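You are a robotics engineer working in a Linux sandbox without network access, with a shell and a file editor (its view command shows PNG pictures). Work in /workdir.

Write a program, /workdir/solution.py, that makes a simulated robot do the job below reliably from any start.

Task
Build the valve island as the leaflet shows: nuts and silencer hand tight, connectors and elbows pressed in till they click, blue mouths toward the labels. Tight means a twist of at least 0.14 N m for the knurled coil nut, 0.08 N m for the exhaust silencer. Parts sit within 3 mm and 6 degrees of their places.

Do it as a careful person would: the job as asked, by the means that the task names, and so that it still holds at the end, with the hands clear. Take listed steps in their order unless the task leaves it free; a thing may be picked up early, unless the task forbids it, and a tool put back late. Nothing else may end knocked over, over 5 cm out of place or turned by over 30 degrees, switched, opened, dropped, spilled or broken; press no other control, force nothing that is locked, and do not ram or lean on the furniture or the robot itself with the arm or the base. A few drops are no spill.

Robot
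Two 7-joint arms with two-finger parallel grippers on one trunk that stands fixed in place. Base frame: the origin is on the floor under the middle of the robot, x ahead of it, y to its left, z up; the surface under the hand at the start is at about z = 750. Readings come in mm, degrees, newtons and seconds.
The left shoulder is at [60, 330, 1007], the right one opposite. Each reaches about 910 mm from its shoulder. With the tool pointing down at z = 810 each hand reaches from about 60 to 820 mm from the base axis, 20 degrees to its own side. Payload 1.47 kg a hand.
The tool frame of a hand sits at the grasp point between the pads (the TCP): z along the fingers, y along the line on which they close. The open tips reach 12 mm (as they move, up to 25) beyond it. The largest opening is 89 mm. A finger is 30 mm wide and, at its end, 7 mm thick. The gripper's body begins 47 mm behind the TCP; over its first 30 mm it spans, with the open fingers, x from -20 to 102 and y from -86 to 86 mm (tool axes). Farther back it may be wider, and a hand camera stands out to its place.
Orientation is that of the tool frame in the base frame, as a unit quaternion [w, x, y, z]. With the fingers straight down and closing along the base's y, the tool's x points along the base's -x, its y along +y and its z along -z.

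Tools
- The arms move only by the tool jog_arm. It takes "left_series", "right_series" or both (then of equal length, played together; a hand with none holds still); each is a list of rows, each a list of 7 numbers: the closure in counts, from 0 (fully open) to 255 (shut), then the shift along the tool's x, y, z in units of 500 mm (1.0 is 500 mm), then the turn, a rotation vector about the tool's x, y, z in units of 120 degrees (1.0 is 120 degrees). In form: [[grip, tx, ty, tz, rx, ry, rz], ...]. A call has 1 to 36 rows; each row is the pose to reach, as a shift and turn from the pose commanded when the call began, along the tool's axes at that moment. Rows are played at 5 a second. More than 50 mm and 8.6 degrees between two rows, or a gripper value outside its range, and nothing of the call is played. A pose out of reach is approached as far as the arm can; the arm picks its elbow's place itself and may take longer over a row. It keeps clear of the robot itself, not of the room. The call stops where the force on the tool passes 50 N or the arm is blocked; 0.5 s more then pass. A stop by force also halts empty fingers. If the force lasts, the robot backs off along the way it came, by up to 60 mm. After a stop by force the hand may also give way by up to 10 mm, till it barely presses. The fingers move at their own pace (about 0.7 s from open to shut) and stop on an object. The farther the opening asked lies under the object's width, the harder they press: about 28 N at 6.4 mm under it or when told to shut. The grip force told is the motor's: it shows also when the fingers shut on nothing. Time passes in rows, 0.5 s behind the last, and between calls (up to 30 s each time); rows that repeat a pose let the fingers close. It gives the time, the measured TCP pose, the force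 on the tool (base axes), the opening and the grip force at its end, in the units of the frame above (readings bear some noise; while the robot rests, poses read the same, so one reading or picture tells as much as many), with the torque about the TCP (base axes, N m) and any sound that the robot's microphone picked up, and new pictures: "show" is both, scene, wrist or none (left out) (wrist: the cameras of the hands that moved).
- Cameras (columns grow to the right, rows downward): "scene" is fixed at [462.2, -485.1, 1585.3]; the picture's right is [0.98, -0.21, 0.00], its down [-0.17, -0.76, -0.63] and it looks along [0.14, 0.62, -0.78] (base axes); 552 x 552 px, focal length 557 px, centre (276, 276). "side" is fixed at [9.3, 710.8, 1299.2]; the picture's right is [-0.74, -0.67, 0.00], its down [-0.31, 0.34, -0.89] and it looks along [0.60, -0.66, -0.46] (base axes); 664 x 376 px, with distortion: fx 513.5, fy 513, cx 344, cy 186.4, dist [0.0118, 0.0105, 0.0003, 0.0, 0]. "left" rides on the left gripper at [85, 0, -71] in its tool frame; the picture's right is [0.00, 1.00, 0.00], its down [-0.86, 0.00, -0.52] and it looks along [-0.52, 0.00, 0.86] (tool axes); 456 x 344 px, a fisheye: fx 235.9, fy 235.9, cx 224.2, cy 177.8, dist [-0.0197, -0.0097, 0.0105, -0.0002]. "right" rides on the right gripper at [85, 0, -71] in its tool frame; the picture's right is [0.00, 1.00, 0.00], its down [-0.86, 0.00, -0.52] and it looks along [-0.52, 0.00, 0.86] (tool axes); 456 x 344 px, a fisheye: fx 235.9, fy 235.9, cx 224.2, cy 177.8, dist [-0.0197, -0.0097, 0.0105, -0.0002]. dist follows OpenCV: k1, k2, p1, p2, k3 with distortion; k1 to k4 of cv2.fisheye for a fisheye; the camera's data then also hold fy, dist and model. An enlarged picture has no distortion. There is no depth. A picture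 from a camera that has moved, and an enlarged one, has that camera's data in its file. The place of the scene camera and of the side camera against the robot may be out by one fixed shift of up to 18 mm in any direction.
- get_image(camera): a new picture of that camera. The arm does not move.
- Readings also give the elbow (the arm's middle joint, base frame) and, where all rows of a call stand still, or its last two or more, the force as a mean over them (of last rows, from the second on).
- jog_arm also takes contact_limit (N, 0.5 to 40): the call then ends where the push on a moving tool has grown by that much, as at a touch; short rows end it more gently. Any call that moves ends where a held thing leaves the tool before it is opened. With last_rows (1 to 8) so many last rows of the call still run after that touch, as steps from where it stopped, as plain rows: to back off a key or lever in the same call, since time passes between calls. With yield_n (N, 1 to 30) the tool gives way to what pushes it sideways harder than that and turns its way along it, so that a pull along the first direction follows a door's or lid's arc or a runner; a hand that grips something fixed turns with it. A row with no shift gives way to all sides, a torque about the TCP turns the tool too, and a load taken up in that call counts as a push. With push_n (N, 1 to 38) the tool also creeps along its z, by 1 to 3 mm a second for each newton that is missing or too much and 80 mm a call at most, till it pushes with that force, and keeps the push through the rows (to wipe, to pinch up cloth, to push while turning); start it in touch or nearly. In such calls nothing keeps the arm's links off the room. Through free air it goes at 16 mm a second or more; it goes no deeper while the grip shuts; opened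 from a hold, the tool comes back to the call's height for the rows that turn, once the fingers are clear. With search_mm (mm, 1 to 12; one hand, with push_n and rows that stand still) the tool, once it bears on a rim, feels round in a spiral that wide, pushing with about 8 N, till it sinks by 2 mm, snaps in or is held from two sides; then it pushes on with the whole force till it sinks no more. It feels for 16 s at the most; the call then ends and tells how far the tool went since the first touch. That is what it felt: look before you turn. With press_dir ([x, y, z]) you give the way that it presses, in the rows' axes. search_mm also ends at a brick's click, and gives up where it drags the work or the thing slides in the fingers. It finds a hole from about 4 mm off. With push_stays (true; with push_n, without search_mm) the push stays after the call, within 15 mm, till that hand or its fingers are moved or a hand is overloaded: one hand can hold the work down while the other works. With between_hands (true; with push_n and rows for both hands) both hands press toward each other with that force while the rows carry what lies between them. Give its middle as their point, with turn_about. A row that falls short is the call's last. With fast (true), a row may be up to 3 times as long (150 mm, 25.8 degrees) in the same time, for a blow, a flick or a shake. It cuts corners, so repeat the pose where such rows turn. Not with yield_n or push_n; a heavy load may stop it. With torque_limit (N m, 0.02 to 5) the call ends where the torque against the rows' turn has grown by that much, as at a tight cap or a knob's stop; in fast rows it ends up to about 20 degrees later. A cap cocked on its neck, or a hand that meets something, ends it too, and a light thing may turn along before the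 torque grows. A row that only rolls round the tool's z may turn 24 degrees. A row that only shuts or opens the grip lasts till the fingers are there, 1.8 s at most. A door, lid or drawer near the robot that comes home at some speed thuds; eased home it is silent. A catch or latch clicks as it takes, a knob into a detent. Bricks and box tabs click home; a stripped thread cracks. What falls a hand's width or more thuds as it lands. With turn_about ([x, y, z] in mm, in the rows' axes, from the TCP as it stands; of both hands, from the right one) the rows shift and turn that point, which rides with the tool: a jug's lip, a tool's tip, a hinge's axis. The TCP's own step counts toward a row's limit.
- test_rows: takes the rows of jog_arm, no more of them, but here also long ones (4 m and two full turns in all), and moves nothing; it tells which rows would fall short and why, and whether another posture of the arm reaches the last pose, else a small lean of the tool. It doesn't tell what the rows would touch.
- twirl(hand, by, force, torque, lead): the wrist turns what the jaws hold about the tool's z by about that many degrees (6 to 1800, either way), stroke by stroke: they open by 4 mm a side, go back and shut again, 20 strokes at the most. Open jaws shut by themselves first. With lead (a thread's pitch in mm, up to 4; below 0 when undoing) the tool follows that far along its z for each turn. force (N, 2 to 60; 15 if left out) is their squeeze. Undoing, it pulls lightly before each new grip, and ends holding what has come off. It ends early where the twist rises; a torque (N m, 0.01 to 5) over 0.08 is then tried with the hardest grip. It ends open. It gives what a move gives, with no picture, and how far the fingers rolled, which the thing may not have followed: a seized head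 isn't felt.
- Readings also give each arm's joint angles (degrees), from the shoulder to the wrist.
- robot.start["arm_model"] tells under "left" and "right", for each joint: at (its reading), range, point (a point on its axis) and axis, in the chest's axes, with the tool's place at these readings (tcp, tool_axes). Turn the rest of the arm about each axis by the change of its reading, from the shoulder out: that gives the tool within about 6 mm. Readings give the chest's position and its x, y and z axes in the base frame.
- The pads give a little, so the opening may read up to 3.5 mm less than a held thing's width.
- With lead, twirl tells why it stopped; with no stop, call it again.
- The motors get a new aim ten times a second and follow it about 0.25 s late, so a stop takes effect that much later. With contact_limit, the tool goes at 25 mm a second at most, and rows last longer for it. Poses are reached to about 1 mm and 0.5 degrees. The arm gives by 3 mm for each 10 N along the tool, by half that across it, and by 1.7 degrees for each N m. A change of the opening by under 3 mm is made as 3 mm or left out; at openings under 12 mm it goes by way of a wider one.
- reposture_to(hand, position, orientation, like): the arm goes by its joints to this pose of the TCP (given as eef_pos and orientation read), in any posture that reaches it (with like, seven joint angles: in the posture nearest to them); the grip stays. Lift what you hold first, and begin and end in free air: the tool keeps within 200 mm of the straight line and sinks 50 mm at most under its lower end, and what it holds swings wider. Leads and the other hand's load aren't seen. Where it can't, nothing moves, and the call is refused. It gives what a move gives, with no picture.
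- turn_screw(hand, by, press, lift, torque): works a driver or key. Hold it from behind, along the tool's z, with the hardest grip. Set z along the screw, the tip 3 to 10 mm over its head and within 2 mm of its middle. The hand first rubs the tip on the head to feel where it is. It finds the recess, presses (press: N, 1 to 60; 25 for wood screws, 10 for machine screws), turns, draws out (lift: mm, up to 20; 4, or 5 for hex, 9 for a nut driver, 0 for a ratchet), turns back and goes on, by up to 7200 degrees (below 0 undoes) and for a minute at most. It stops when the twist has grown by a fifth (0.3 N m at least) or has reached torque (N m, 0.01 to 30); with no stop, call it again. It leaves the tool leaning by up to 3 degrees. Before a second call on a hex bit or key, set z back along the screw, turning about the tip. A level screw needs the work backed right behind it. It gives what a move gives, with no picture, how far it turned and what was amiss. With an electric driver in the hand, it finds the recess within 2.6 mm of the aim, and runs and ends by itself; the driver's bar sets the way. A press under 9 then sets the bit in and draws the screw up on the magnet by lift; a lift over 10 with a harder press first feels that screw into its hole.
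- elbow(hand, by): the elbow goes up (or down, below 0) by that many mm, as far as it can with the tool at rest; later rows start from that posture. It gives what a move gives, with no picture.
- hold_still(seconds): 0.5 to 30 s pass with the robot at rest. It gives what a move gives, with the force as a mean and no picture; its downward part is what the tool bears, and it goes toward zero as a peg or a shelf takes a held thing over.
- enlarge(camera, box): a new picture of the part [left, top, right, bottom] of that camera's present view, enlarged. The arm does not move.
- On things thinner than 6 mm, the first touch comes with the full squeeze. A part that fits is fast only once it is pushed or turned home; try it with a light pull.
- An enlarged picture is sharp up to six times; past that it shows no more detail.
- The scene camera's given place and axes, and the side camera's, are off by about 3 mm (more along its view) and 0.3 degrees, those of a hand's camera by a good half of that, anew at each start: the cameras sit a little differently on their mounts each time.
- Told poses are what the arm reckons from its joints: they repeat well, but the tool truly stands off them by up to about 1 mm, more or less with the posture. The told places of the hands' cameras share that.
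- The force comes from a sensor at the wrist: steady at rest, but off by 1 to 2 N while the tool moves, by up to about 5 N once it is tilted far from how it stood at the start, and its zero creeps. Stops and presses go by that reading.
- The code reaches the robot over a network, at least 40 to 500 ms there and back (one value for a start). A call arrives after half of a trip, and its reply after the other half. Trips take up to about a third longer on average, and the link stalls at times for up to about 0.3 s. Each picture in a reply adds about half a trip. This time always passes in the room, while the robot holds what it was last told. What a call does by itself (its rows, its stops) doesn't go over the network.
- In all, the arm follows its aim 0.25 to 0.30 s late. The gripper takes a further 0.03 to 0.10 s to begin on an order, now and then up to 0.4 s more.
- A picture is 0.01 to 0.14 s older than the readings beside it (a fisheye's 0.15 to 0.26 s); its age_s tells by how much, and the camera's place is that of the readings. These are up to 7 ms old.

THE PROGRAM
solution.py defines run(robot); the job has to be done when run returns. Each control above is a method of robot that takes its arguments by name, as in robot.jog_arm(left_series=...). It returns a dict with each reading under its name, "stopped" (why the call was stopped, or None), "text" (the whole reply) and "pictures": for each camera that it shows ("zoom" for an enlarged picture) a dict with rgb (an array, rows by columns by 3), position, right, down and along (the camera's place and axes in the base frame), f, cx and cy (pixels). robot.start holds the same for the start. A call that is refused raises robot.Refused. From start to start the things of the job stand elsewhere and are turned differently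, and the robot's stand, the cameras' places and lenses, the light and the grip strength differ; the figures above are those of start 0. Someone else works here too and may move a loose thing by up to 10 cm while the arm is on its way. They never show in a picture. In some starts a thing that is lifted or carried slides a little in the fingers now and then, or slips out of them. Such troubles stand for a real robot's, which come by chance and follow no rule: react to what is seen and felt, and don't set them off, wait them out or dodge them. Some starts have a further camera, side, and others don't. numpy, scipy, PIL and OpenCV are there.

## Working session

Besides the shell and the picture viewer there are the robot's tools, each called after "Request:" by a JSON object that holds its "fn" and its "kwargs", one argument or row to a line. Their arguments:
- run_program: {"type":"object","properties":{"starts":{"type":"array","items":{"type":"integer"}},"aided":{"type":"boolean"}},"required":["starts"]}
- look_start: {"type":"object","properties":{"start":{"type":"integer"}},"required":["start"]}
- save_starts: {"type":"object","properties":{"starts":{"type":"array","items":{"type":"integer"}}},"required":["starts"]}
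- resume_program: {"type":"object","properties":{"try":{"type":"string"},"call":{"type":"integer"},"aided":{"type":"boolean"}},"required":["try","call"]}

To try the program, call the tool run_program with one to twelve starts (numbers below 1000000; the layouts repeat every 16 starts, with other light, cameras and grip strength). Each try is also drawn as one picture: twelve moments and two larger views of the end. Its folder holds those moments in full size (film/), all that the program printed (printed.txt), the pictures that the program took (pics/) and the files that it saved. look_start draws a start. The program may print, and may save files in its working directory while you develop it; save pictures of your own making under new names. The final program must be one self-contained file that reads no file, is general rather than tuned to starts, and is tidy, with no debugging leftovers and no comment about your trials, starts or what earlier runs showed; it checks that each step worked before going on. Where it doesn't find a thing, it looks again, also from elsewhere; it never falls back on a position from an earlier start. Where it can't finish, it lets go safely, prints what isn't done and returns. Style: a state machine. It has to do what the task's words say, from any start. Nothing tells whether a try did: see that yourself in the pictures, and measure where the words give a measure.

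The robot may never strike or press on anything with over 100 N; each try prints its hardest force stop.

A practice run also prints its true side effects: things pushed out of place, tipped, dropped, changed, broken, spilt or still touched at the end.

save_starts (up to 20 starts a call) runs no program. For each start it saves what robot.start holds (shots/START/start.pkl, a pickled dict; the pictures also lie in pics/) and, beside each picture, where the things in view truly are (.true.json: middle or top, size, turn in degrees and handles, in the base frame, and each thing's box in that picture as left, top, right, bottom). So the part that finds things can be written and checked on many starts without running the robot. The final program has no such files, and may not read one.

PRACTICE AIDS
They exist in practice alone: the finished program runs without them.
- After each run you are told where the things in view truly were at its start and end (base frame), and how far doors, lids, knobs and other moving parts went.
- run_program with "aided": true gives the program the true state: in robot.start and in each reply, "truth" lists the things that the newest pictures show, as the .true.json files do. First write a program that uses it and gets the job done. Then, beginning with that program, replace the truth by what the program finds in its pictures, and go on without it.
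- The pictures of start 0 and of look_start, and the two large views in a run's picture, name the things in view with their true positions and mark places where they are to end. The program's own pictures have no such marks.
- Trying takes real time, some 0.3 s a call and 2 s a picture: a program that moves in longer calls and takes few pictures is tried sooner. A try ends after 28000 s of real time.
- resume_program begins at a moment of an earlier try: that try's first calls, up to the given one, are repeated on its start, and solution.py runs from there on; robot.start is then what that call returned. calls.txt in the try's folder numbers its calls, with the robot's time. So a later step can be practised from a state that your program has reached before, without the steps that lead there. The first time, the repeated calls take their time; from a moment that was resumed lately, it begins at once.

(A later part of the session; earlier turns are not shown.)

Request:
{"fn": "run_program", "kwargs": {
  "starts": [100,103,105,107],
  "aided": true
}}

```text
start 100: the program ran to its end; ended at 1180 s after 752 calls; force stops 0; side effects: none; picture: runs/037_start100/film.png
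truly, at the start (base frame, mm): valve coil middle [339.0, 291.0, 765.0], turned -178.0 degrees; valve coil middle [480.0, 317.0, 765.0], turned 54.0 degrees; valve coil middle [599.0, 399.0, 765.0], turned 120.0 degrees; valve coil middle [392.0, 439.0, 765.0], turned 157.0 degrees; knurled coil nut middle [625.0, 187.0, 756.0], turned -97.0 degrees; knurled coil nut middle [688.0, -96.0, 756.0], turned -154.0 degrees; knurled coil nut middle [584.0, -76.0, 756.0], turned 74.0 degrees; knurled coil nut middle [646.0, 136.0, 756.0], turned -134.0 degrees; coil connector middle [460.0, -151.0, 761.0], turned 81.0 degrees; coil connector middle [703.0, 28.0, 761.0], turned 69.0 degrees; coil connector middle [408.0, 161.0, 761.0], turned 24.0 degrees; coil connector middle [359.0, 78.0, 761.0], turned 134.0 degrees; air elbow middle [701.0, -187.0, 757.0], turned -110.0 degrees; air elbow middle [616.0, 300.0, 757.0], turned -33.0 degrees; air elbow middle [554.0, -278.0, 757.0], turned 109.0 degrees; air elbow middle [413.0, -92.0, 757.0], turned 88.0 degrees
truly, at the end (base frame, mm): valve coil middle [527.0, 27.0, 797.0], turned -90.0 degrees; valve coil middle [527.0, 162.0, 797.0], turned -90.0 degrees; valve coil middle [527.0, 117.0, 797.0], turned -90.0 degrees; valve coil middle [527.0, 72.0, 797.0], turned -90.0 degrees; knurled coil nut middle [512.0, 117.0, 818.0], turned -117.0 degrees; knurled coil nut middle [512.0, 72.0, 818.0], turned -49.0 degrees; knurled coil nut middle [512.0, 27.0, 818.0], turned 72.0 degrees; knurled coil nut middle [512.0, 162.0, 818.0], turned -97.0 degrees; coil connector middle [460.0, -151.0, 761.0], turned 81.0 degrees; coil connector middle [703.0, 28.0, 761.0], turned 69.0 degrees; coil connector middle [408.0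, 161.0, 761.0], turned 24.0 degrees; coil connector middle [359.0, 78.0, 761.0], turned 134.0 degrees; air elbow middle [701.0, -187.0, 757.0], turned -110.0 degrees; air elbow middle [616.0, 300.0, 757.0], turned -33.0 degrees; air elbow middle [554.0, -278.0, 757.0], turned 109.0 degrees; air elbow middle [413.0, -92.0, 757.0], turned 88.0 degrees
align: the part has slid in the fingers
align: the part has slid in the fingers
Not fitted: silencer, connector, connector, connector, connector, elbow, elbow, elbow, elbow

start 103: the program ran to its end; ended at 1886 s after 887 calls; force stops 0; side effects: none; picture: runs/037_start103/film.png
truly, at the start (base frame, mm): valve coil middle [470.0, 239.0, 765.0], turned -169.0 degrees; valve coil middle [436.0, 136.0, 765.0], turned -157.0 degrees; valve coil middle [582.0, 233.0, 765.0], turned -169.0 degrees; valve coil middle [633.0, 149.0, 765.0], turned -17.0 degrees; knurled coil nut middle [430.0, -14.0, 756.0], turned 2.0 degrees; knurled coil nut middle [758.0, 54.0, 756.0], turned 5.0 degrees; knurled coil nut middle [535.0, 281.0, 756.0], turned -152.0 degrees; knurled coil nut middle [606.0, 345.0, 756.0], turned 33.0 degrees; coil connector middle [725.0, -272.0, 761.0], turned -129.0 degrees; coil connector middle [451.0, -289.0, 761.0], turned -136.0 degrees; coil connector middle [684.0, -389.0, 761.0], turned 115.0 degrees; coil connector middle [759.0, -219.0, 761.0], turned -80.0 degrees; air elbow middle [757.0, -130.0, 757.0], turned 142.0 degrees; air elbow middle [541.0, -268.0, 757.0], turned -60.0 degrees; air elbow middle [639.0, 79.0, 759.0], turned 8.0 degrees; air elbow middle [421.0, 55.0, 757.0], turned -142.0 degrees
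truly, at the end (base frame, mm): valve coil middle [577.0, -73.0, 797.0], turned -90.0 degrees; valve coil middle [577.0, 17.0, 797.0], turned -90.0 degrees; valve coil middle [577.0, -27.0, 797.0], turned -89.0 degrees; valve coil middle [577.0, 62.0, 797.0], turned -90.0 degrees; knurled coil nut middle [562.0, 62.0, 818.0], turned 29.0 degrees; knurled coil nut middle [562.0, -73.0, 818.0], turned -46.0 degrees; knurled coil nut middle [562.0, 17.0, 818.0], turned -178.0 degrees; knurled coil nut middle [562.0, -28.0, 818.0], turned 3.0 degrees; coil connector middle [593.0, -73.0, 808.0], turned 90.0 degrees; coil connector middle [593.0, 62.0, 807.0], turned 90.0 degrees; coil connector middle [593.0, 17.0, 808.0], turned -90.0 degrees; coil connector middle [593.0, -27.0, 808.0], turned 91.0 degrees; air elbow middle [522.0, 62.0, 789.0], turned -90.0 degrees; air elbow middle [522.0, 17.0, 789.0], turned -90.0 degrees; air elbow middle [522.0, -73.0, 789.0], turned -90.0 degrees; air elbow middle [522.0, -28.0, 789.0], turned -90.0 degrees
The valve island is built.

start 105: the program ran to its end; ended at 1861 s after 1012 calls; force stops 0; side effects: none; picture: runs/037_start105/film.png
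truly, at the start (base frame, mm): valve coil middle [478.0, 214.0, 765.0], turned 164.0 degrees; valve coil middle [684.0, 69.0, 765.0], turned 60.0 degrees; valve coil middle [690.0, -7.0, 765.0], turned 93.0 degrees; valve coil middle [612.0, 305.0, 765.0], turned -46.0 degrees; knurled coil nut middle [558.0, -294.0, 756.0], turned -31.0 degrees; knurled coil nut middle [428.0, -239.0, 756.0], turned -142.0 degrees; knurled coil nut middle [738.0, -56.0, 756.0], turned 115.0 degrees; knurled coil nut middle [677.0, 153.0, 756.0], turned 41.0 degrees; coil connector middle [621.0, -265.0, 761.0], turned -23.0 degrees; coil connector middle [424.0, -5.0, 761.0], turned 11.0 degrees; coil connector middle [478.0, -289.0, 761.0], turned 1.0 degrees; coil connector middle [561.0, -450.0, 761.0], turned 97.0 degrees; air elbow middle [478.0, -153.0, 760.0], turned -148.0 degrees; air elbow middle [359.0, -259.0, 757.0], turned 50.0 degrees; air elbow middle [750.0, -341.0, 757.0], turned -139.0 degrees; air elbow middle [611.0, -342.0, 757.0], turned -156.0 degrees
truly, at the end (base frame, mm): valve coil middle [577.0, -33.0, 797.0], turned -90.0 degrees; valve coil middle [578.0, 12.0, 797.0], turned -90.0 degrees; valve coil middle [577.0, -123.0, 797.0], turned -90.0 degrees; valve coil middle [577.0, -78.0, 797.0], turned -90.0 degrees; knurled coil nut middle [562.0, 12.0, 818.0], turned 118.0 degrees; knurled coil nut middle [562.0, -78.0, 818.0], turned -115.0 degrees; knurled coil nut middle [562.0, -123.0, 818.0], turned -171.0 degrees; knurled coil nut middle [562.0, -33.0, 818.0], turned 39.0 degrees; coil connector middle [594.0, 12.0, 807.0], turned 90.0 degrees; coil connector middle [593.0, -77.0, 808.0], turned -89.0 degrees; coil connector middle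 [593.0, -33.0, 808.0], turned 90.0 degrees; coil connector middle [606.0, -158.0, 795.0], turned -71.0 degrees; air elbow middle [478.0, -153.0, 760.0], turned -148.0 degrees; air elbow middle [359.0, -259.0, 757.0], turned 50.0 degrees; air elbow middle [750.0, -341.0, 757.0], turned -139.0 degrees; air elbow middle [611.0, -342.0, 757.0], turned -156.0 degrees
carry: the arm was stopped on its way
Not fitted: connector, elbow, elbow, elbow, elbow

start 107: the program ran to its end; ended at 1704 s after 958 calls; force stops 0; side effects: none; picture: runs/037_start107/film.png
truly, at the start (base frame, mm): valve coil middle [637.0, 163.0, 765.0], turned 165.0 degrees; valve coil middle [731.0, 97.0, 765.0], turned 6.0 degrees; valve coil middle [753.0, 183.0, 765.0], turned 96.0 degrees; valve coil middle [443.0, 206.0, 765.0], turned 149.0 degrees; knurled coil nut middle [545.0, 83.0, 756.0], turned -113.0 degrees; knurled coil nut middle [643.0, 284.0, 756.0], turned 149.0 degrees; knurled coil nut middle [759.0, -71.0, 756.0], turned -161.0 degrees; knurled coil nut middle [575.0, 173.0, 756.0], turned 47.0 degrees; coil connector middle [665.0, -310.0, 761.0], turned 179.0 degrees; coil connector middle [476.0, -95.0, 761.0], turned -5.0 degrees; coil connector middle [675.0, -389.0, 761.0], turned 168.0 degrees; coil connector middle [427.0, -287.0, 761.0], turned 98.0 degrees; air elbow middle [438.0, -213.0, 757.0], turned -138.0 degrees; air elbow middle [747.0, -12.0, 757.0], turned 25.0 degrees; air elbow middle [609.0, -282.0, 757.0], turned 87.0 degrees; air elbow middle [508.0, -150.0, 757.0], turned -136.0 degrees
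truly, at the end (base frame, mm): valve coil middle [627.0, -33.0, 797.0], turned -90.0 degrees; valve coil middle [627.0, 13.0, 797.0], turned -89.0 degrees; valve coil middle [627.0, -122.0, 797.0], turned -89.0 degrees; valve coil middle [627.0, -78.0, 797.0], turned -90.0 degrees; knurled coil nut middle [612.0, 12.0, 818.0], turned -74.0 degrees; knurled coil nut middle [612.0, -78.0, 818.0], turned 100.0 degrees; knurled coil nut middle [612.0, -123.0, 818.0], turned -106.0 degrees; knurled coil nut middle [612.0, -33.0, 818.0], turned 13.0 degrees; coil connector middle [643.0, -78.0, 807.0], turned 90.0 degrees; coil connector middle [643.0, -33.0, 807.0], turned -91.0 degrees; coil connector middle [643.0, -122.0, 807.0], turned 92.0 degrees; coil connector middle [643.0, 13.0, 808.0], turned -88.0 degrees; air elbow middle [573.0, 12.0, 789.0], turned -90.0 degrees; air elbow middle [573.0, -33.0, 789.0], turned -90.0 degrees; air elbow middle [573.0, -123.0, 789.0], turned -90.0 degrees; air elbow middle [573.0, -78.0, 789.0], turned -90.0 degrees
The valve island is built.
```

```bash
cd /workdir; python3 dev/sum.py 037; grep -n "silencer" runs/037_start100/log.txt | cut -c1-170 | head -60
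```

```text
037_start100 ["END t1180 cpu75 calls 752 real {'reposture_to': 207, 'hold_still': 116, 'enlarge': 160, 'jog_arm': 763, 'jog_arm+search': 14}"] Not fitted: silencer, connector, connector, connector, connector, elbow, elbow, elbow, elbow
    coil seat l-0.3 l-0.7 l27.0>0.1(-0.7,0.1) l0.0 | coil table 1 | nut seat l5.9 l6.1 r5.4 r5.8 | nut table 2 | sile hole l0.1 | sile table 1
    min support {'calibrate_came': 0.8, 'measure_hold': 0.67, 'measure_seat': 0.72, 'sits_well': 0.76, 'align': 0.97} reach 18 grasp 13
    #294 SETBACK align the part has slid in the fingers [nut]
    #294 put_down t509 [nut]
    #472 SETBACK align the part has slid in the fingers [silencer]
    #472 put_down t812 [silencer]
    #491 search t839 [silencer]
    #546 search t913 [silencer]
    #600 search t982 [silencer]
    #654 search t1053 [silencer]
    #708 search t1127 [silencer]
037_start103 ["END t1886 cpu83 calls 887 real {'reposture_to': 217, 'hold_still': 127, 'enlarge': 136, 'jog_arm': 1369, 'jog_arm+search': 67}"] The valve island is built.
    coil seat l-0.3 l-0.1 l26.1>-0.4(0.,0.2) l-0.2 | nut seat l6.2 l6.4 l6.4 l6.1 | nut table 1 | sile hole l0.4 | sile seat r4.0 | conn table 6 | conn seat r5.7 r5.7 r6.1 r4.8 | elbo hole r-0.2 r-0.5 r0.1 l0.1 | elbo seat r14.6>1.5(-0.3,0.2) r14.7>1.2(-0.,-0.5) r1.3 r14.9>1.8(-0.6,-0.2) | elbo table 2
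    min support {'calibrate_came': 0.85, 'measure_hold': 0.61, 'measure_seat': 0.33, 'sits_well': 0.71, 'align': 0.96, 'review': 0.84} reach 32 grasp 31
    #411 #411 reposture_to REFUSED it found no way there; nothing moved [silencer]
037_start105 ["END t1861 cpu136 calls 1012 real {'reposture_to': 338, 'hold_still': 204, 'enlarge': 252, 'jog_arm': 1061}"] Not fitted: connector, elbow, elbow, elbow, elbow
    coil seat l0.0 l-0.3 l-0.3 l-0.2 | coil table 1 | nut seat r6.0 l6.3 l6.3 r6.2 | nut table 1 | sile hole r0.4 | sile seat r3.5 | conn table 5 | conn seat r5.8 r4.8 r4.6
    min support {'calibrate_came': 0.72, 'measure_hold': 0.61, 'measure_seat': 0.33, 'sits_well': 0.76, 'align': 0.94} reach 22 grasp 21
    #601 SETBACK carry the arm was stopped on its way [connector]
    #603 search t1182 [connector]
    #701 search t1360 [connector]
    #745 search t1428 [connector]
    #787 search t1495 [connector]
    #829 search t1558 [connector]
    #871 search t1628 [connector]
    #925 search t1722 [connector]
    #967 search t1789 [connector]
037_start107 ["END t1704 cpu81 calls 958 real {'reposture_to': 214, 'hold_still': 109, 'enlarge': 131, 'jog_arm': 1277, 'jog_arm+search': 17}"] The valve island is built.
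    coil seat l-0.6 l0.1 l-0.3 r0.0 | coil table 1 | nut seat r6.1 l6.2 l6.1 r6.2 | nut table 1 | sile table 1 | sile hole r0.5 | sile seat r4.0 | conn table 7 | conn seat r6.3 r4.9 r6.1 r6.0 | elbo hole r-0.1 r4.4>-1.8(-1.2,-0.3) r-0.1 r-0.0 | elbo seat r1.2 r0.8 r1.0 r14.3>1.1(0.1,-0.8) | elbo table 3
    min support {'calibrate_came': 0.87, 'measure_hold': 0.64, 'measure_seat': 0.36, 'sits_well': 0.76, 'align': 0.96, 'review': 0.82} reach 37 grasp 35
11:    [510.7 163.  782. ] [ 629.4 -159.3  772. ] [('connector', [460, -151, 761]), ('connector', [358, 80, 761]), ('elbow', [412, -92, 757]), ('connector', [701, 28, 761
41:    [512.3 162.  782. ] [630.2   7.8 772. ] [('connector', [462, -151, 761]), ('connector', [360, 78, 761]), ('elbow', [414, -92, 757]), ('connector', [703, 28, 761]),
521:reach t756 cpu35 left silencer [ 521.9 -166.9  758. ] up[1. 0. 0.] -> hole [ 630.5 -159.7  764.7] pen0 
526:grasp t768 cpu35 left silencer [ 520.3 -167.2  758. ] up[1. 0. 0.] -> hole [ 630.5 -159.7  764.7] pen0 
552:reach t790 cpu36 right silencer [ 629.1 -159.9  784.2] up[0. 0. 1.] -> seat [507.3 -19.1 774.7] pen0 
556:grasp t799 cpu36 right silencer [ 630.5 -160.   784.2] up[0. 0. 1.] -> seat [507.3 -19.1 774.7] pen0 
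587:reach t823 cpu37 right silencer [ 540.  -140.   769.5] up[0. 0. 1.] -> seat [507.3 -19.1 774.7] pen0 
608:    [512.8 161.9 782. ] [628.9   7.6 772. ] [('connector', [460, -152, 761]), ('connector', [359, 78, 761]), ('elbow', [413, -92, 757]), ('connector', [702, 28, 761])
610:reach t892 cpu45 right silencer [ 541.6 -150.1  758. ] up[1. 0. 0.] -> hole [ 629.1 -159.9  764.7] pen0 
631:    [512.8 161.9 782. ] [628.9   7.6 772. ] [('connector', [460, -153, 761]), ('connector', [359, 78, 761]), ('elbow', [413, -92, 757]), ('connector', [702, 28, 761])
633:reach t962 cpu52 right silencer [ 541.8 -150.5  758. ] up[1. 0. 0.] -> hole [ 629.1 -159.9  764.7] pen0 
654:    [512.8 161.9 782. ] [628.9   7.6 772. ] [('connector', [460, -153, 761]), ('connector', [359, 78, 761]), ('elbow', [413, -92, 757]), ('connector', [703, 28, 761])
656:reach t1032 cpu59 right silencer [ 541.9 -150.2  758. ] up[1. 0. 0.] -> hole [ 629.1 -159.9  764.7] pen0 
677:    [512.8 161.9 782. ] [628.9   7.6 772. ] [('connector', [460, -153, 761]), ('connector', [359, 78, 761]), ('elbow', [413, -93, 757]), ('connector', [703, 28, 761])
679:reach t1106 cpu68 right silencer [ 541.5 -151.8  758. ] up[1. 0. 0.] -> hole [ 629.1 -159.9  764.7] pen0 
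700:    [512.8 161.9 782. ] [628.9   7.6 772. ] [('connector', [460, -153, 761]), ('connector', [359, 78, 761]), ('elbow', [413, -92, 757]), ('connector', [703, 28, 761])
```

View /workdir/runs/037_start100/film.png

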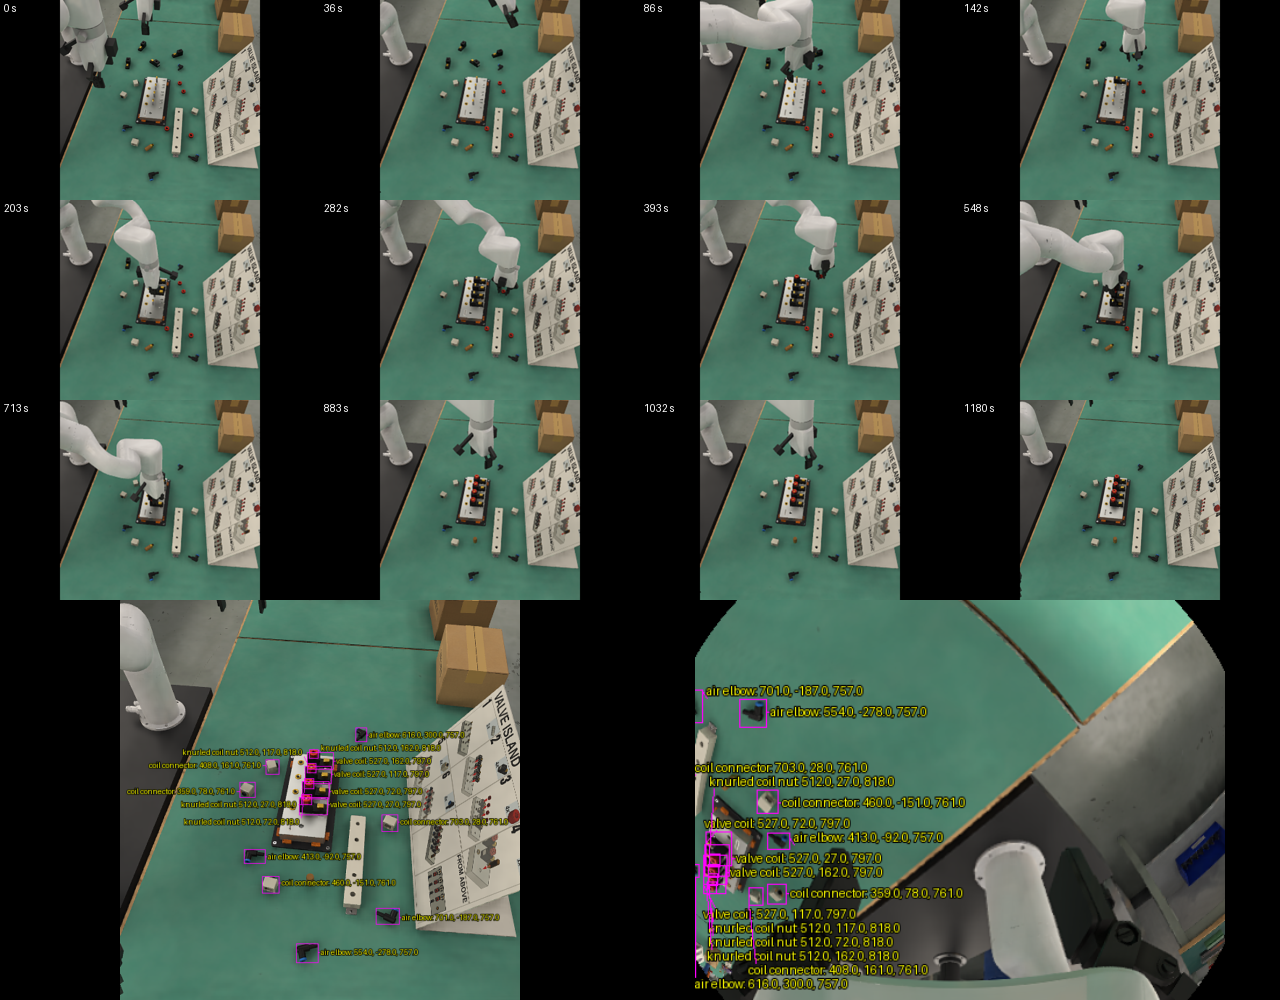

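```bash
cd /workdir; sed -n 552,632p runs/037_start100/log.txt | cut -c1-190 | grep -v " rep "; echo; grep -n "#59[0-9] \|#60[0-5] " runs/037_start105/log.txt | cut -c1-230; grep -n "^reach\|^grasp\|^search\|^choose" runs/037_start105/log.txt | tail -28 | cut -c1-200
```

```text
reach t790 cpu36 right silencer [ 629.1 -159.9  784.2] up[0. 0. 1.] -> seat [507.3 -19.1 774.7] pen0 
    #462 jog r t794 r1 [ 304.5 -444.2 1017.4] F[-0.1, 0.2, -0.5] M0.0 w23.6/0.0 J[-24, -42, -1, 144, 0, 78, -101]  
grasp t799 cpu36 right silencer [ 630.5 -160.   784.2] up[0. 0. 1.] -> seat [507.3 -19.1 774.7] pen0 
    #466 jog r t800 r1 [ 630.  -161.3  852.6] F[-0.3, 0.2, -0.3] M0.0 w23.6/0.1 J[15, 30, 2, 95, -1, 55, -93]  
    #467 jog r t802 r1 [ 631.1 -159.6  852.7] F[-0.4, 0.2, -0.5] M0.0 w23.6/0.0 J[15, 31, 2, 94, -1, 55, -93]  
    #468 jog r t805 r2 [ 630.6 -158.7  808.4] F[-0.2, 0.1, -0.4] M0.0 w23.6/0.0 J[15, 34, 2, 96, -2, 50, -93] {'contact_limit': 5.0} 
    #469 jog r t806 r1 [ 630.4 -158.8  808.4] F[-1.0, -0.4, -0.1] M0.0 w15.6/27.7 J[15, 34, 2, 96, -2, 50, -93]  
    #470 jog r t808 r2 [ 631.2 -158.5  826.3] F[-0.1, 0.1, -0.6] M-0.01 w15.6/27.6 J[15, 33, 2, 95, -2, 52, -93] {'contact_limit': 12} 
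carry t808 cpu36  
    #471 jog r t809 r1 [ 630.8 -159.   844.5] F[-0.2, -0.1, -0.4] M0.0 w15.6/27.8 J[15, 31, 2, 95, -2, 54, -93]  
align t810 cpu36  
    fit measure_hold #474 support 0.70 moved [-0.9  0.1 -0.1] [-0. -0. -0.]
    fit <genexpr> #474 support 0.69 moved [-0.5  0.1 -0.4] [-0.  -0.3 -0. ]
    fit <genexpr> #474 support 0.71 moved [ 5.4  0.1 -0.3] [-0.  -0.2 -0. ]
    fit <genexpr> #474 support 0.70 moved [-6.4  0.1 -0.6] [-0.  -0.4  0. ]
    fit <genexpr> #474 support 0.71 moved [-0.4  0.1 -0.5] [ 0.  14.6  0.2]
    fit <genexpr> #474 support 0.71 moved [-0.5  0.1 -0.4] [ -0.  -15.3  -0.2]
SETBACK align the part has slid in the fingers
recover t812 cpu37  
put_down t812 cpu37  
carry t812 cpu37  
align t814 cpu37  
     goal [ 540. -140.  753.] 60.0
lower t815 cpu37  
    #478 jog r t816 r1 [ 539.8 -139.8  811.5] F[-0.2, 0.1, -0.5] M-0.01 w15.6/28.5 J[22, 21, 0, 117, 0, 42, -128]  
    #479 jog r t820 r3 [ 540.1 -139.6  793.2] F[-0.3, 0.1, 0.0] M0.0 w15.6/27.7 J[22, 23, 0, 118, 0, 39, -128] {'contact_limit': 5.0} stopped in row 17 (right hand): CONTACT now lies on the 
    height -2.8 off [0.1 0.4]
release t820 cpu37  
    #480 jog r t822 r1 [ 540.1 -139.6  793.1] F[-0.3, 0.1, -0.2] M0.0 w24.9/0.1 J[22, 23, 0, 118, 0, 39, -128]  
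    #481 jog r t823 r1 [ 540.1 -139.8  842.9] F[-0.1, 0.3, -0.4] M-0.02 w24.9/0.0 J[21, 18, 0, 116, 0, 46, -128]  
choose t823 cpu37  
reach t823 cpu37 right silencer [ 540.  -140.   769.5] up[0. 0. 1.] -> seat [507.3 -19.1 774.7] pen0 
    #482 jog r t825 r1 [ 540.  -139.9  842.6] F[-0.1, 0.1, -0.3] M-0.02 w24.9/0.0 J[21, 18, 0, 116, 0, 46, -128]  
    #486 jog r t829 r1 [ 540.4 -139.8  852.9] F[-0.2, 0.0, -0.5] M-0.01 w88.3/0.1 J[21, 17, 0, 116, 0, 48, -128]  
choose t839 cpu38  
search t839 cpu38  
    #511 jog l t861 r1 [ 376.  335. 1110.] F[-0.1, -0.4, 0.8] M0.0 w88.3/0.0 J[-1, -31, 0, 122, 0, 89, -1]  
    #526 jog l t878 r2 [ 652.   334.6 1077.2] F[0.2, -0.9, 1.3] M0.07 w88.3/0.1 J[-1, 0, 0, 110, 0, 40, -1]  
    [512.8 161.9 782. ] [628.9   7.6 772. ] [('connector', [460, -152, 761]), ('connector', [359, 78, 761]), ('elbow', [413, -92, 757]), ('connector', [702, 28, 761]), ('elbow', [701, -187, 
choose t892 cpu45  
reach t892 cpu45 right silencer [ 541.6 -150.1  758. ] up[1. 0. 0.] -> hole [ 629.1 -159.9  764.7] pen0 
    #537 jog r t898 r1 [ 304.7 -444.3 1017.9] F[-0.2, 0.2, -0.1] M-0.01 w24.3/0.3 J[-25, -42, 0, 144, 0, 78, -1]  
    #541 jog r t903 r1 [ 541.6 -164.5  839.8] F[-0.4, -0.4, -0.3] M-0.01 w88.7/0.1 J[7, 16, 2, 122, 43, 46, 66]  
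choose t913 cpu46  
search t913 cpu46  
    #580 jog l t949 r2 [ 652.3  195.2 1076.8] F[0.3, -1.1, 1.0] M0.09 w88.3/0.0 J[17, 4, -2, 106, -10, 42, 20]  
    [512.8 161.9 782. ] [628.9   7.6 772. ] [('connector', [460, -153, 761]), ('connector', [359, 78, 761]), ('elbow', [413, -92, 757]), ('connector', [702, 28, 761]), ('elbow', [701, -187, 
choose t962 cpu52  

732:    #590 jog r t1159 r1 [ 500.3 -459.1  854.9] F[0.8, -1.3, -0.4] M0.1 w30.5/0.0 J[-42, 34, 5, 101, 41, 90, -145]  
733:    #591 rep r t1161 r1 [ 479.3 -452.2  826.9] F[0.4, -1.4, -0.4] M-0.01 w30.5/0.0 J[-26, 20, 0, 115, 22, 68, -80]  
734:    #592 rep r t1164 r1 [ 503.5 -439.6  855.5] F[0.2, -1.0, -0.1] M-0.01 w30.5/0.0 J[-12, 6, -1, 129, 0, 44, -14]  
735:    #593 jog r t1165 r1 [ 503.1 -439.6  841.6] F[0.4, -1.0, -0.3] M-0.03 w30.5/0.1 J[-12, 8, -1, 130, 0, 42, -14]  
737:    #596 jog r t1169 r1 [ 504.2 -440.   826. ] F[0.1, -1.3, -0.1] M-0.01 w30.5/0.1 J[-12, 10, -1, 130, 0, 40, -14]  
738:    #597 jog r t1172 r1 [ 504.4 -440.2  781.3] F[0.0, -1.2, -0.4] M-0.01 w30.0/0.1 J[-13, 16, -1, 131, 0, 33, -14] {'contact_limit': 5.0} 
739:    #598 jog r t1173 r1 [ 504.3 -440.2  781.1] F[0.4, -1.2, 0.0] M-0.01 w22.1/27.7 J[-13, 16, -1, 131, 0, 33, -14]  
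740:    #599 jog r t1175 r1 [ 504.1 -440.1  799.5] F[0.5, -1.0, -0.5] M-0.01 w22.1/28.1 J[-12, 14, -1, 131, 0, 36, -14] {'contact_limit': 12} 
742:    #600 jog r t1177 r1 [ 504.4 -439.8  831.6] F[0.2, -1.1, -0.9] M-0.01 w22.1/27.7 J[-12, 9, -2, 130, 0, 41, -14]  
743:    #601 rep r t1179 r2 [ 602.2 -114.2  875.8] F[1.2, -1.7, -1.1] M-0.03 w0.0/21.3 J[22, 27, -1, 96, 0, 57, 22]  stopped (right hand): the held thing left the tool; the commanded pose
746:    #602 jog r t1180 r1 [ 600.8 -113.3  876.9] F[0.2, -1.3, -0.2] M-0.02 w30.0/0.2 J[22, 27, -1, 96, 0, 57, 22]  
747:    #603 jog r t1182 r1 [ 599.8 -112.1  891. ] F[0.4, -1.3, -0.7] M-0.01 w30.0/0.1 J[23, 26, 0, 96, 0, 59, 22] {'contact_limit': 28.0} 
749:    #604 rep r t1184 r1 [ 376.1 -334.9 1110.6] F[0.4, -0.9, -0.3] M-0.01 w30.0/0.1 J[-1, -30, 0, 122, 0, 89, -1]  
750:    #605 jog r t1186 r1 [ 376.2 -334.9 1110.7] F[0.2, -1.0, -0.3] M-0.01 w88.8/0.0 J[-1, -30, 0, 121, 0, 89, -1]  
736:grasp t1167 cpu51 right connector [ 501.2 -440.   763.4] up[0. 0. 1.] -> seat [593.8 -78.7 794. ] pen0 TRUTH [501.0, -440.0, 763.0] yaw -90.0 tilt 0 z [750.0, 777.0] vs [ 501.2 -440.   763.4]
748:search t1182 cpu52  
764:choose t1249 cpu61  
765:reach t1249 cpu61 right connector [423.6  -5.1 761. ] up[1. 0. 0.] -> table [408.4  33.3 761. ] pen54 
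768:grasp t1259 cpu62 right connector [424.1  -5.7 761. ] up[1. 0. 0.] -> table [408.4  33.3 761. ] pen54 TRUTH [424.0, -5.0, 761.0] yaw 11.0 tilt 90 z [750.0, 772.0] vs [424.1  -5.7 761. ]
785:choose t1282 cpu62  
786:reach t1282 cpu62 left connector [420.  40. 761.] up[1. 0. 0.] -> table [420. 100. 750.] pen0 
790:grasp t1291 cpu63 left connector [420.5  41.8 761. ] up[1. 0. 0.] -> table [420. 100. 750.] pen0 TRUTH [420.0, 42.0, 761.0] yaw 30.0 tilt 90 z [750.0, 772.0] vs [420.5  41.8 761. ]
808:choose t1317 cpu63  
809:reach t1317 cpu63 right connector [420.  100.  763.4] up[0. 0. 1.] -> seat [593.8 -78.7 794. ] pen0 
813:grasp t1326 cpu64 right connector [421.1 100.2 763.4] up[0. 0. 1.] -> seat [593.8 -78.7 794. ] pen0 TRUTH [420.0, 100.0, 763.0] yaw -90.0 tilt 0 z [750.0, 777.0] vs [421.1 100.2 763.4]
848:choose t1360 cpu66  
849:search t1360 cpu66  
865:choose t1428 cpu76  
866:search t1428 cpu76  
880:choose t1495 cpu85  
881:search t1495 cpu85  
895:choose t1558 cpu92  
896:search t1558 cpu92  
910:choose t1628 cpu102  
911:search t1628 cpu103  
925:choose t1697 cpu113  
926:reach t1697 cpu114 right connector [ 616.1 -172.1  761. ] up[1. 0. 0.] -> table [ 571.6 -286.7  761. ] pen608 
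933:choose t1722 cpu117  
934:search t1722 cpu117  
948:choose t1789 cpu126  
949:search t1789 cpu126  
963:choose t1855 cpu136  
```

View /workdir/runs/037_start105/film.png

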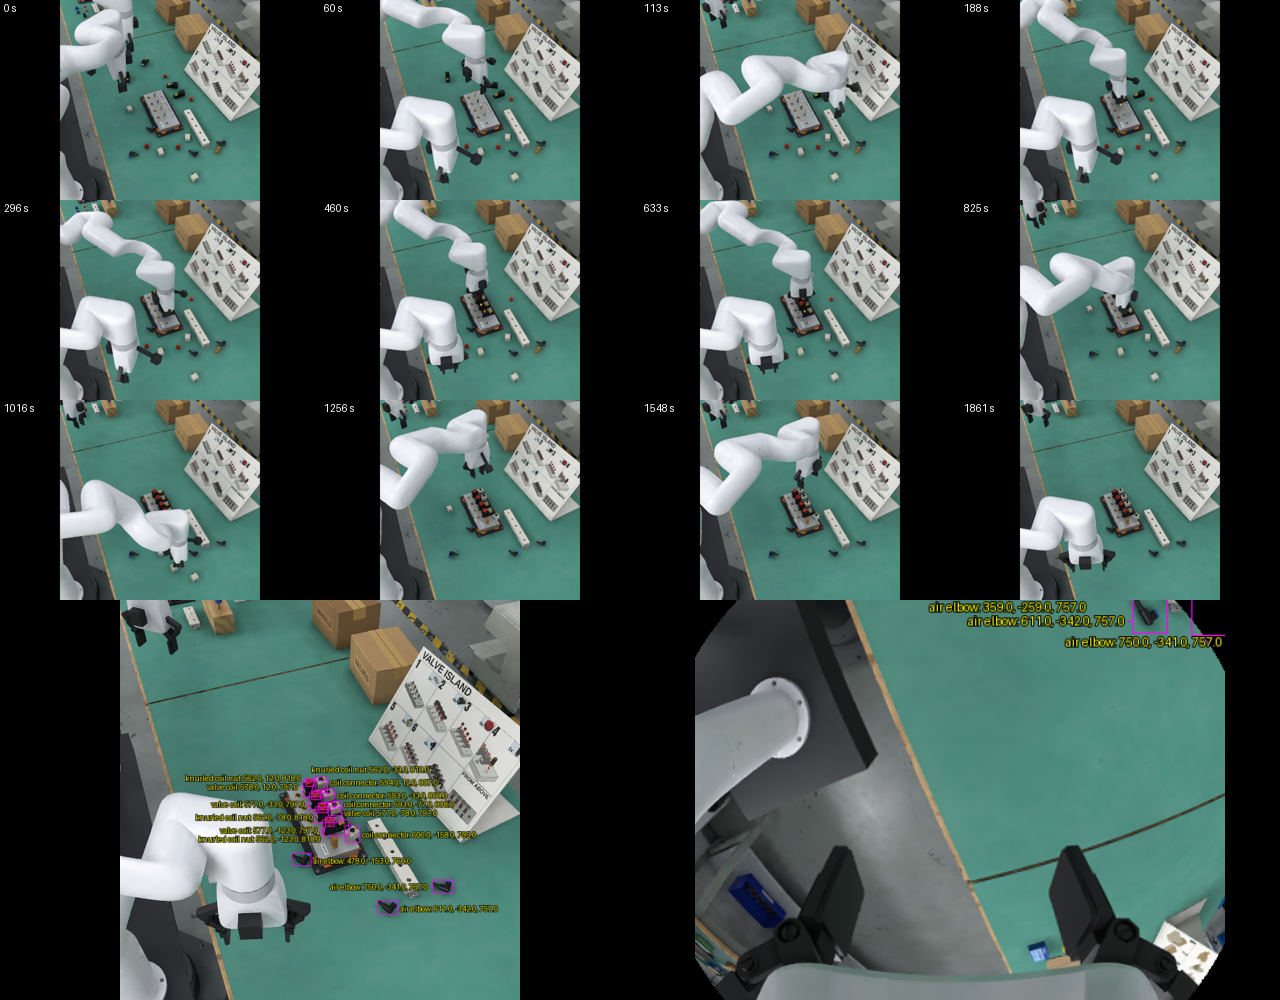

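```bash
cd /workdir; ls runs/037_start105/pics | tail -30 | tr '\n' ' '; cat dev/lf.py; cat dev/cache.py; cat mont.py; sed -n 949,964p runs/037_start105/log.txt | cut -c1-250;  sed -n 926,933p runs/037_start105/log.txt | cut -c1-250
```

```text
952_zoom.json 952_zoom.png 956_zoom.json 956_zoom.png 958_zoom.json 958_zoom.png 961_zoom.json 961_zoom.png 963_zoom.json 963_zoom.png 966_zoom.json 966_zoom.png 968_zoom.json 968_zoom.png 973_zoom.json 973_zoom.png 976_zoom.json 976_zoom.png 979_zoom.json 979_zoom.png 983_zoom.json 983_zoom.png 987_zoom.json 987_zoom.png 992_zoom.json 992_zoom.png 995_zoom.json 995_zoom.png 997_zoom.json 997_zoom.png """loads cached fits with the present sources"""
import sys,pickle,glob
sys.path.insert(0,'/workdir')
exec(open('/workdir/dev/replay.py').read())
for _f in sorted(glob.glob('/workdir/src/*.py')): exec(compile(open(_f).read(),_f,'exec'))
np.set_printoptions(precision=2,suppress=True,linewidth=200)
def _obj(C,d):
    o=C.__new__(C); o.__dict__.update(d); return o
def load(name,want=lambda f:True):
    out=[]
    for d in pickle.load(open(f'/workdir/tmp/f{name}.pkl','rb')):
        if not want(d): continue
        vs=[]
        for v in d['views']:
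            v=_obj(View,v); v.camera=_obj(Camera,v.camera); v.gripper=[_obj(Solid,s) for s in v.gripper]; v.rgb=v.rgb.astype(np.float32); v.colours=v.classify(); vs.append(v)
        d['views']=vs; d['others']=[_obj(Solid,s) for s in d['others']]; d['solids']=[_obj(Solid,s) for s in d['solids']]
        d['K']=next((k for k in KINDS if k.name==d['kind']),None); out.append(d)
    return out
G=globals()
"""cache.py run : replays a run and keeps its fits (and the close looks at loose parts) in tmp/f<run>.pkl"""
exec(open('/workdir/dev/replay.py').read())
G=globals(); name=sys.argv[1]
d=glob.glob(f'/workdir/runs/{name}*')[0]; os.chdir('/workdir/tmp')
exec(compile(open(d+'/solution.py').read(),d+'/solution.py','exec'),G)
OUT=[]
def sv(v): return dict(v.__dict__,camera=copy.deepcopy(v.camera.__dict__),gripper=[s.__dict__ for s in v.gripper],colours=None,rgb=np.uint8(np.clip(v.rgb+.5,0,255)))
def keep(who,solids,pose,views,others,spread,about,out):
    OUT.append(dict(who=who,n=SPY.n,solids=[s.__dict__ for s in solids],pose=pose,views=[sv(v) for v in views],others=[s.__dict__ for s in others],spread=spread,about=about,out=out,
      truth=getattr(SPY,'last_truth',None),kind=next((k.name for k in KINDS if k.solids is solids),None),filled=[s.filled for s in JOB.world.slots],manifold=JOB.world.manifold,
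      place=JOB.transfer and JOB.transfer.place,grasp=JOB.transfer and JOB.transfer.grasp.__dict__,hand=JOB.arm.hand,mount=JOB.arm.camera.mount))
inner=_fit
def hook(solids,pose,views,others,spread,about=None,*a,**k):
    out=inner(solids,pose,views,others,spread,about,*a,**k); who=sys._getframe(2).f_code.co_name
    if who not in('identify','update','locate'): keep(who,solids,pose,views,others,spread,about,out)
    return out
_fit=hook
_look=Arm.look
def look(s,*a):
    global LAST; LAST=_look(s,*a); return LAST
Arm.look=look
_g=Job.grasp
def grasp(s):
    p=s.transfer.part; keep('loose',p.kind.solids,p.pose,[LAST],s.world.fixed_solids()+s.world.loose_solids(p),None,None,(p.pose,1)); return _g(s)
Job.grasp=grasp
try: run(Fake(d,10**6))
except Done: pass
pickle.dump(OUT,open(f'/workdir/tmp/f{name}.pkl','wb')); print(len(OUT))
import sys,cv2,numpy as np
def mont(files,out,cols=2,size=None):
    ims=[cv2.imread(f) if isinstance(f,str) else f for f in files]
    if size: ims=[cv2.resize(i,None,fx=size/i.shape[1],fy=size/i.shape[1],interpolation=cv2.INTER_AREA if size<i.shape[1] else cv2.INTER_CUBIC) for i in ims]
    h=max(i.shape[0] for i in ims); w=max(i.shape[1] for i in ims)
    rows=(len(ims)+cols-1)//cols
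    M=np.zeros((rows*h,cols*w,3),np.uint8)
    for k,i in enumerate(ims):
        r,c=divmod(k,cols); M[r*h:r*h+i.shape[0],c*w:c*w+i.shape[1]]=i
    cv2.imwrite(out,M)
if __name__=='__main__':
    mont(sys.argv[4:],sys.argv[1],int(sys.argv[2]),int(sys.argv[3]) or None)
search t1789 cpu126  
    #970 rep r t1795 r4 [ 375.7 -194.7 1110.2] F[0.8, -1.2, -0.8] M0.02 w88.8/0.0 J[23, -26, 0, 118, 0, 87, 23]  
    #975 rep r t1801 r1 [ 511.3 -195.2 1089.8] F[0.6, -1.5, -0.5] M0.07 w88.8/0.0 J[20, -13, -1, 115, -6, 64, 21]  
    #980 rep r t1807 r2 [ 652.3 -194.9 1077.2] F[1.2, -1.3, -0.3] M0.13 w88.8/0.1 J[17, 4, -2, 105, -10, 42, 21]  
    #985 rep r t1814 r2 [ 304.  -444.6 1017.7] F[1.0, -1.1, -0.8] M0.04 w88.8/0.1 J[-25, -42, 0, 144, 0, 78, 21]  
    #986 rep l t1816 r2 [ 375.5  194.7 1110.3] F[-0.5, 0.9, -1.1] M-0.02 w88.8/0.0 J[23, -25, 0, 118, 0, 88, 23]  
    #991 rep l t1822 r1 [ 511.1  195.2 1090.4] F[-0.5, 0.5, -1.5] M-0.03 w88.8/0.1 J[20, -13, -1, 114, -5, 64, 21]  
    #996 rep l t1828 r1 [ 651.8  195.4 1077. ] F[-0.8, 1.1, -1.2] M-0.09 w88.8/0.2 J[17, 4, -2, 105, -11, 42, 21]  
    #1001 rep l t1838 r3 [ 304.7  444.1 1017.7] F[-0.7, 1.0, -1.4] M-0.02 w88.8/0.1 J[-24, -42, -1, 144, 0, 78, 21]  
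    #1002 jog r t1840 r1 [ 304.6 -444.4 1017.8] F[0.8, -0.9, -0.5] M0.03 w88.8/0.0 J[-25, -42, 0, 144, 0, 78, 21]  
    #1003 rep r t1843 r2 [ 556.6  -41.3 1002.3] F[1.2, -1.0, -0.4] M0.03 w88.8/0.1 J[30, 20, 1, 86, 0, 74, 110]  
    #1006 rep r t1848 r2 [ 529.3  -88.3 1002.3] F[1.0, -1.3, -0.6] M0.02 w88.8/0.0 J[22, 10, 6, 99, -1, 71, 8]  
    #1009 rep r t1853 r2 [ 580.6 -106.4 1001.7] F[0.9, -1.1, -1.0] M0.03 w88.8/0.0 J[23, 18, 0, 88, 0, 74, -97]  
    [563.4  11.8 782. ] [ 680.4 -142.5  772. ] [('elbow', [479, -154, 757]), ('elbow', [358, -260, 757]), ('elbow', [612, -342, 757]), ('elbow', [750, -342, 757]), ('silencer', [906, 631, 770]), ('silencer', [944, 583, 770]), ('connector', [616, -172
choose t1855 cpu136  
withdraw t1855 cpu136  
reach t1697 cpu114 right connector [ 616.1 -172.1  761. ] up[1. 0. 0.] -> table [ 571.6 -286.7  761. ] pen608 
    #916 jog r t1703 r4 [ 580.7 -106.6 1002. ] F[0.6, -0.9, -0.5] M0.01 w42.0/0.2 J[22, 18, 1, 88, 0, 74, -96]  
    #917 rep r t1706 r3 [ 636.4 -170.9  844.2] F[0.3, -1.3, -0.2] M-0.06 w42.0/0.0 J[14, 63, -2, 39, 5, 104, 8]  
    #920 jog r t1711 r1 [ 636.7 -170.6  844.7] F[0.6, -1.0, -0.3] M-0.04 w88.8/0.0 J[14, 63, -1, 39, 5, 104, 8]  
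    #921 rep r t1713 r2 [ 598.4 -141.5  981.4] F[0.4, -0.8, -0.5] M0.01 w88.8/0.1 J[20, 19, -1, 90, 0, 71, 79]  
    #924 rep r t1718 r3 [ 611.4 -174.2  981.4] F[0.7, -0.9, -0.3] M0.02 w88.8/0.0 J[16, 20, 0, 89, 0, 72, -4]  
    #925 rep r t1721 r2 [ 622.5 -206.3  981.6] F[0.9, -1.0, -0.3] M0.01 w88.8/0.0 J[11, 20, 2, 88, -1, 72, -87]  
choose t1722 cpu117  
```

```bash
cd /workdir; ls runs/037_start105/pics | grep -E "^1[0-9]{3}" | tr '\n' ' '; P=runs/037_start105/pics; python3 mont.py tmp/m.png 3 0 $P/1005_zoom.png $P/1008_zoom.png $P/1011_zoom.png $P/919_zoom.png $P/923_zoom.png $P/926_zoom.png 2>&1 | tail -1; ls $P | grep -E "^9[12]" | tr '\n' ' '
```

```text
1000_zoom.json 1000_zoom.png 1002_zoom.json 1002_zoom.png 1005_zoom.json 1005_zoom.png 1007_zoom.json 1007_zoom.png 1011_zoom.json 1011_zoom.png 1013_zoom.json 1013_zoom.png 1016_zoom.json 1016_zoom.png 1018_zoom.json 1018_zoom.png 1021_zoom.json 1021_zoom.png 1023_zoom.json 1023_zoom.png 1028_zoom.json 1028_zoom.png 1031_zoom.json 1031_zoom.png 1034_zoom.json 1034_zoom.png 1037_zoom.json 1037_zoom.png 1039_zoom.json 1039_zoom.png 1042_zoom.json 1042_zoom.png 1044_zoom.json 1044_zoom.png 1047_zoom.json 1047_zoom.png 1049_zoom.json 1049_zoom.png 1054_zoom.json 1054_zoom.png 1056_zoom.json 1056_zoom.png 1059_zoom.json 1059_zoom.png 1061_zoom.json 1061_zoom.png 1064_zoom.json 1064_zoom.png 1066_zoom.json 1066_zoom.png 1071_zoom.json 1071_zoom.png 1074_zoom.json 1074_zoom.png 1077_zoom.json 1077_zoom.png AttributeError: 'NoneType' object has no attribute 'shape'
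913_zoom.json 913_zoom.png 915_zoom.json 915_zoom.png 918_zoom.json 918_zoom.png 920_zoom.json 920_zoom.png 923_zoom.json 923_zoom.png 925_zoom.json 925_zoom.png 
```

```bash
cd /workdir; P=runs/037_start105/pics; python3 mont.py tmp/m.png 3 456 $P/1071_zoom.png $P/1074_zoom.png $P/1077_zoom.png; python3 -c "
import cv2; print(cv2.imread('$P/1071_zoom.png').shape)"; ls $P | wc -l
```

```text
(456, 456, 3)
402
```

View /workdir/tmp/m.png

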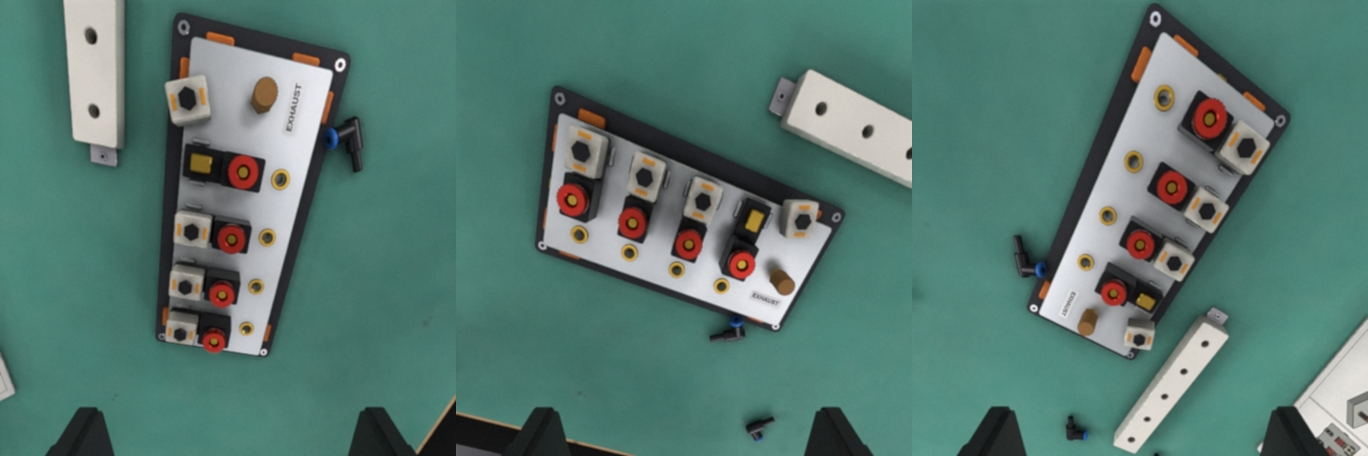

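```bash
cd /workdir; grep -h -B3 "held thing left" runs/03[4-7]*/log.txt | cut -c1-130 | tail -24; for r in 037_start103 037_start107; do python3 dev/cache.py $r & done; wait; for r in 037_start100 037_start105; do python3 dev/cache.py $r & done; wait; ls tmp/f*.pkl
```

```text
    #662 jog r t1362 [ 503.7 -340.1  799.1] F[0.2, -0.3, -0.5] M0.01 w22.1/28.2 J[-4, 12, 2, 134, -1, 35, 0] {'contact_limit': 12}
carry t1362 cpu52  
    #663 jog r t1363 [ 503.3 -340.1  831.2] F[0.2, -0.5, -0.5] M0.01 w22.1/27.8 J[-4, 7, 2, 133, -1, 40, -1]  
    #664 rep r t1365 [551.4 -51.4 877.3] F[-0.8, 1.9, -0.1] M0.01 w0.0/21.5 J[30, 24, 0, 101, 0, 56, 29]  stopped (right hand): th
--
    #125 jog r t197 r2 [336.7 206.9 784.9] F[-0.1, 0.0, 0.2] M-0.01 w22.0/27.7 J[60, 38, 4, 94, -3, 48, -148]  
    #126 jog r t198 r3 [336.9 206.6 803.1] F[-0.1, -0.5, -0.8] M0.0 w22.0/27.5 J[59, 36, 4, 94, -3, 50, -148] {'contact_limit': 12
carry t198 cpu28  
    #127 jog r t200 r2 [336.6 206.9 835.2] F[-0.4, -0.3, -0.1] M0.0 w0.0/22.6 J[59, 34, 5, 93, -3, 54, -148]  stopped in row 2 (ri
--
    #201 jog l t325 r2 [455.8 321.  802.7] F[-0.2, 0.0, -0.6] M-0.01 w22.0/27.5 J[4, 4, -2, 144, 0, 32, -121] {'contact_limit': 12
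carry t325 cpu38  
    #202 jog l t326 r1 [456.2 321.4 835.3] F[-0.1, 0.2, -0.5] M-0.02 w22.0/28.0 J[4, -1, -2, 143, 0, 39, -121]  
    #203 rep l t328 r2 [495.3 237.5 854.3] F[-0.2, -2.0, -0.3] M-0.01 w0.0/19.7 J[10, 5, 2, 132, 0, 44, -67]  stopped (left hand):
--
    #599 jog r t1175 r1 [ 504.1 -440.1  799.5] F[0.5, -1.0, -0.5] M-0.01 w22.1/28.1 J[-12, 14, -1, 131, 0, 36, -14] {'contact_limi
carry t1175 cpu52  
    #600 jog r t1177 r1 [ 504.4 -439.8  831.6] F[0.2, -1.1, -0.9] M-0.01 w22.1/27.7 J[-12, 9, -2, 130, 0, 41, -14]  
    #601 rep r t1179 r2 [ 602.2 -114.2  875.8] F[1.2, -1.7, -1.1] M-0.03 w0.0/21.3 J[22, 27, -1, 96, 0, 57, 22]  stopped (right ha
The valve island is built.
194
The valve island is built.
205
align: the part has slid in the fingers
align: the part has slid in the fingers
Not fitted: silencer, connector, connector, connector, connector, elbow, elbow, elbow, elbow
78
carry: the arm was stopped on its way
Not fitted: connector, elbow, elbow, elbow, elbow
116
tmp/f029.pkl
tmp/f030_start2.pkl
tmp/f030_start4.pkl
tmp/f030_start5.pkl
tmp/f030_start7.pkl
tmp/f030_start8.pkl
tmp/f031_start0.pkl
tmp/f031_start10.pkl
tmp/f031_start8.pkl
tmp/f035_start5.pkl
tmp/f036_start13.pkl
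tmp/f036_start2.pkl
tmp/f037_start100.pkl
tmp/f037_start103.pkl
tmp/f037_start105.pkl
tmp/f037_start107.pkl
```

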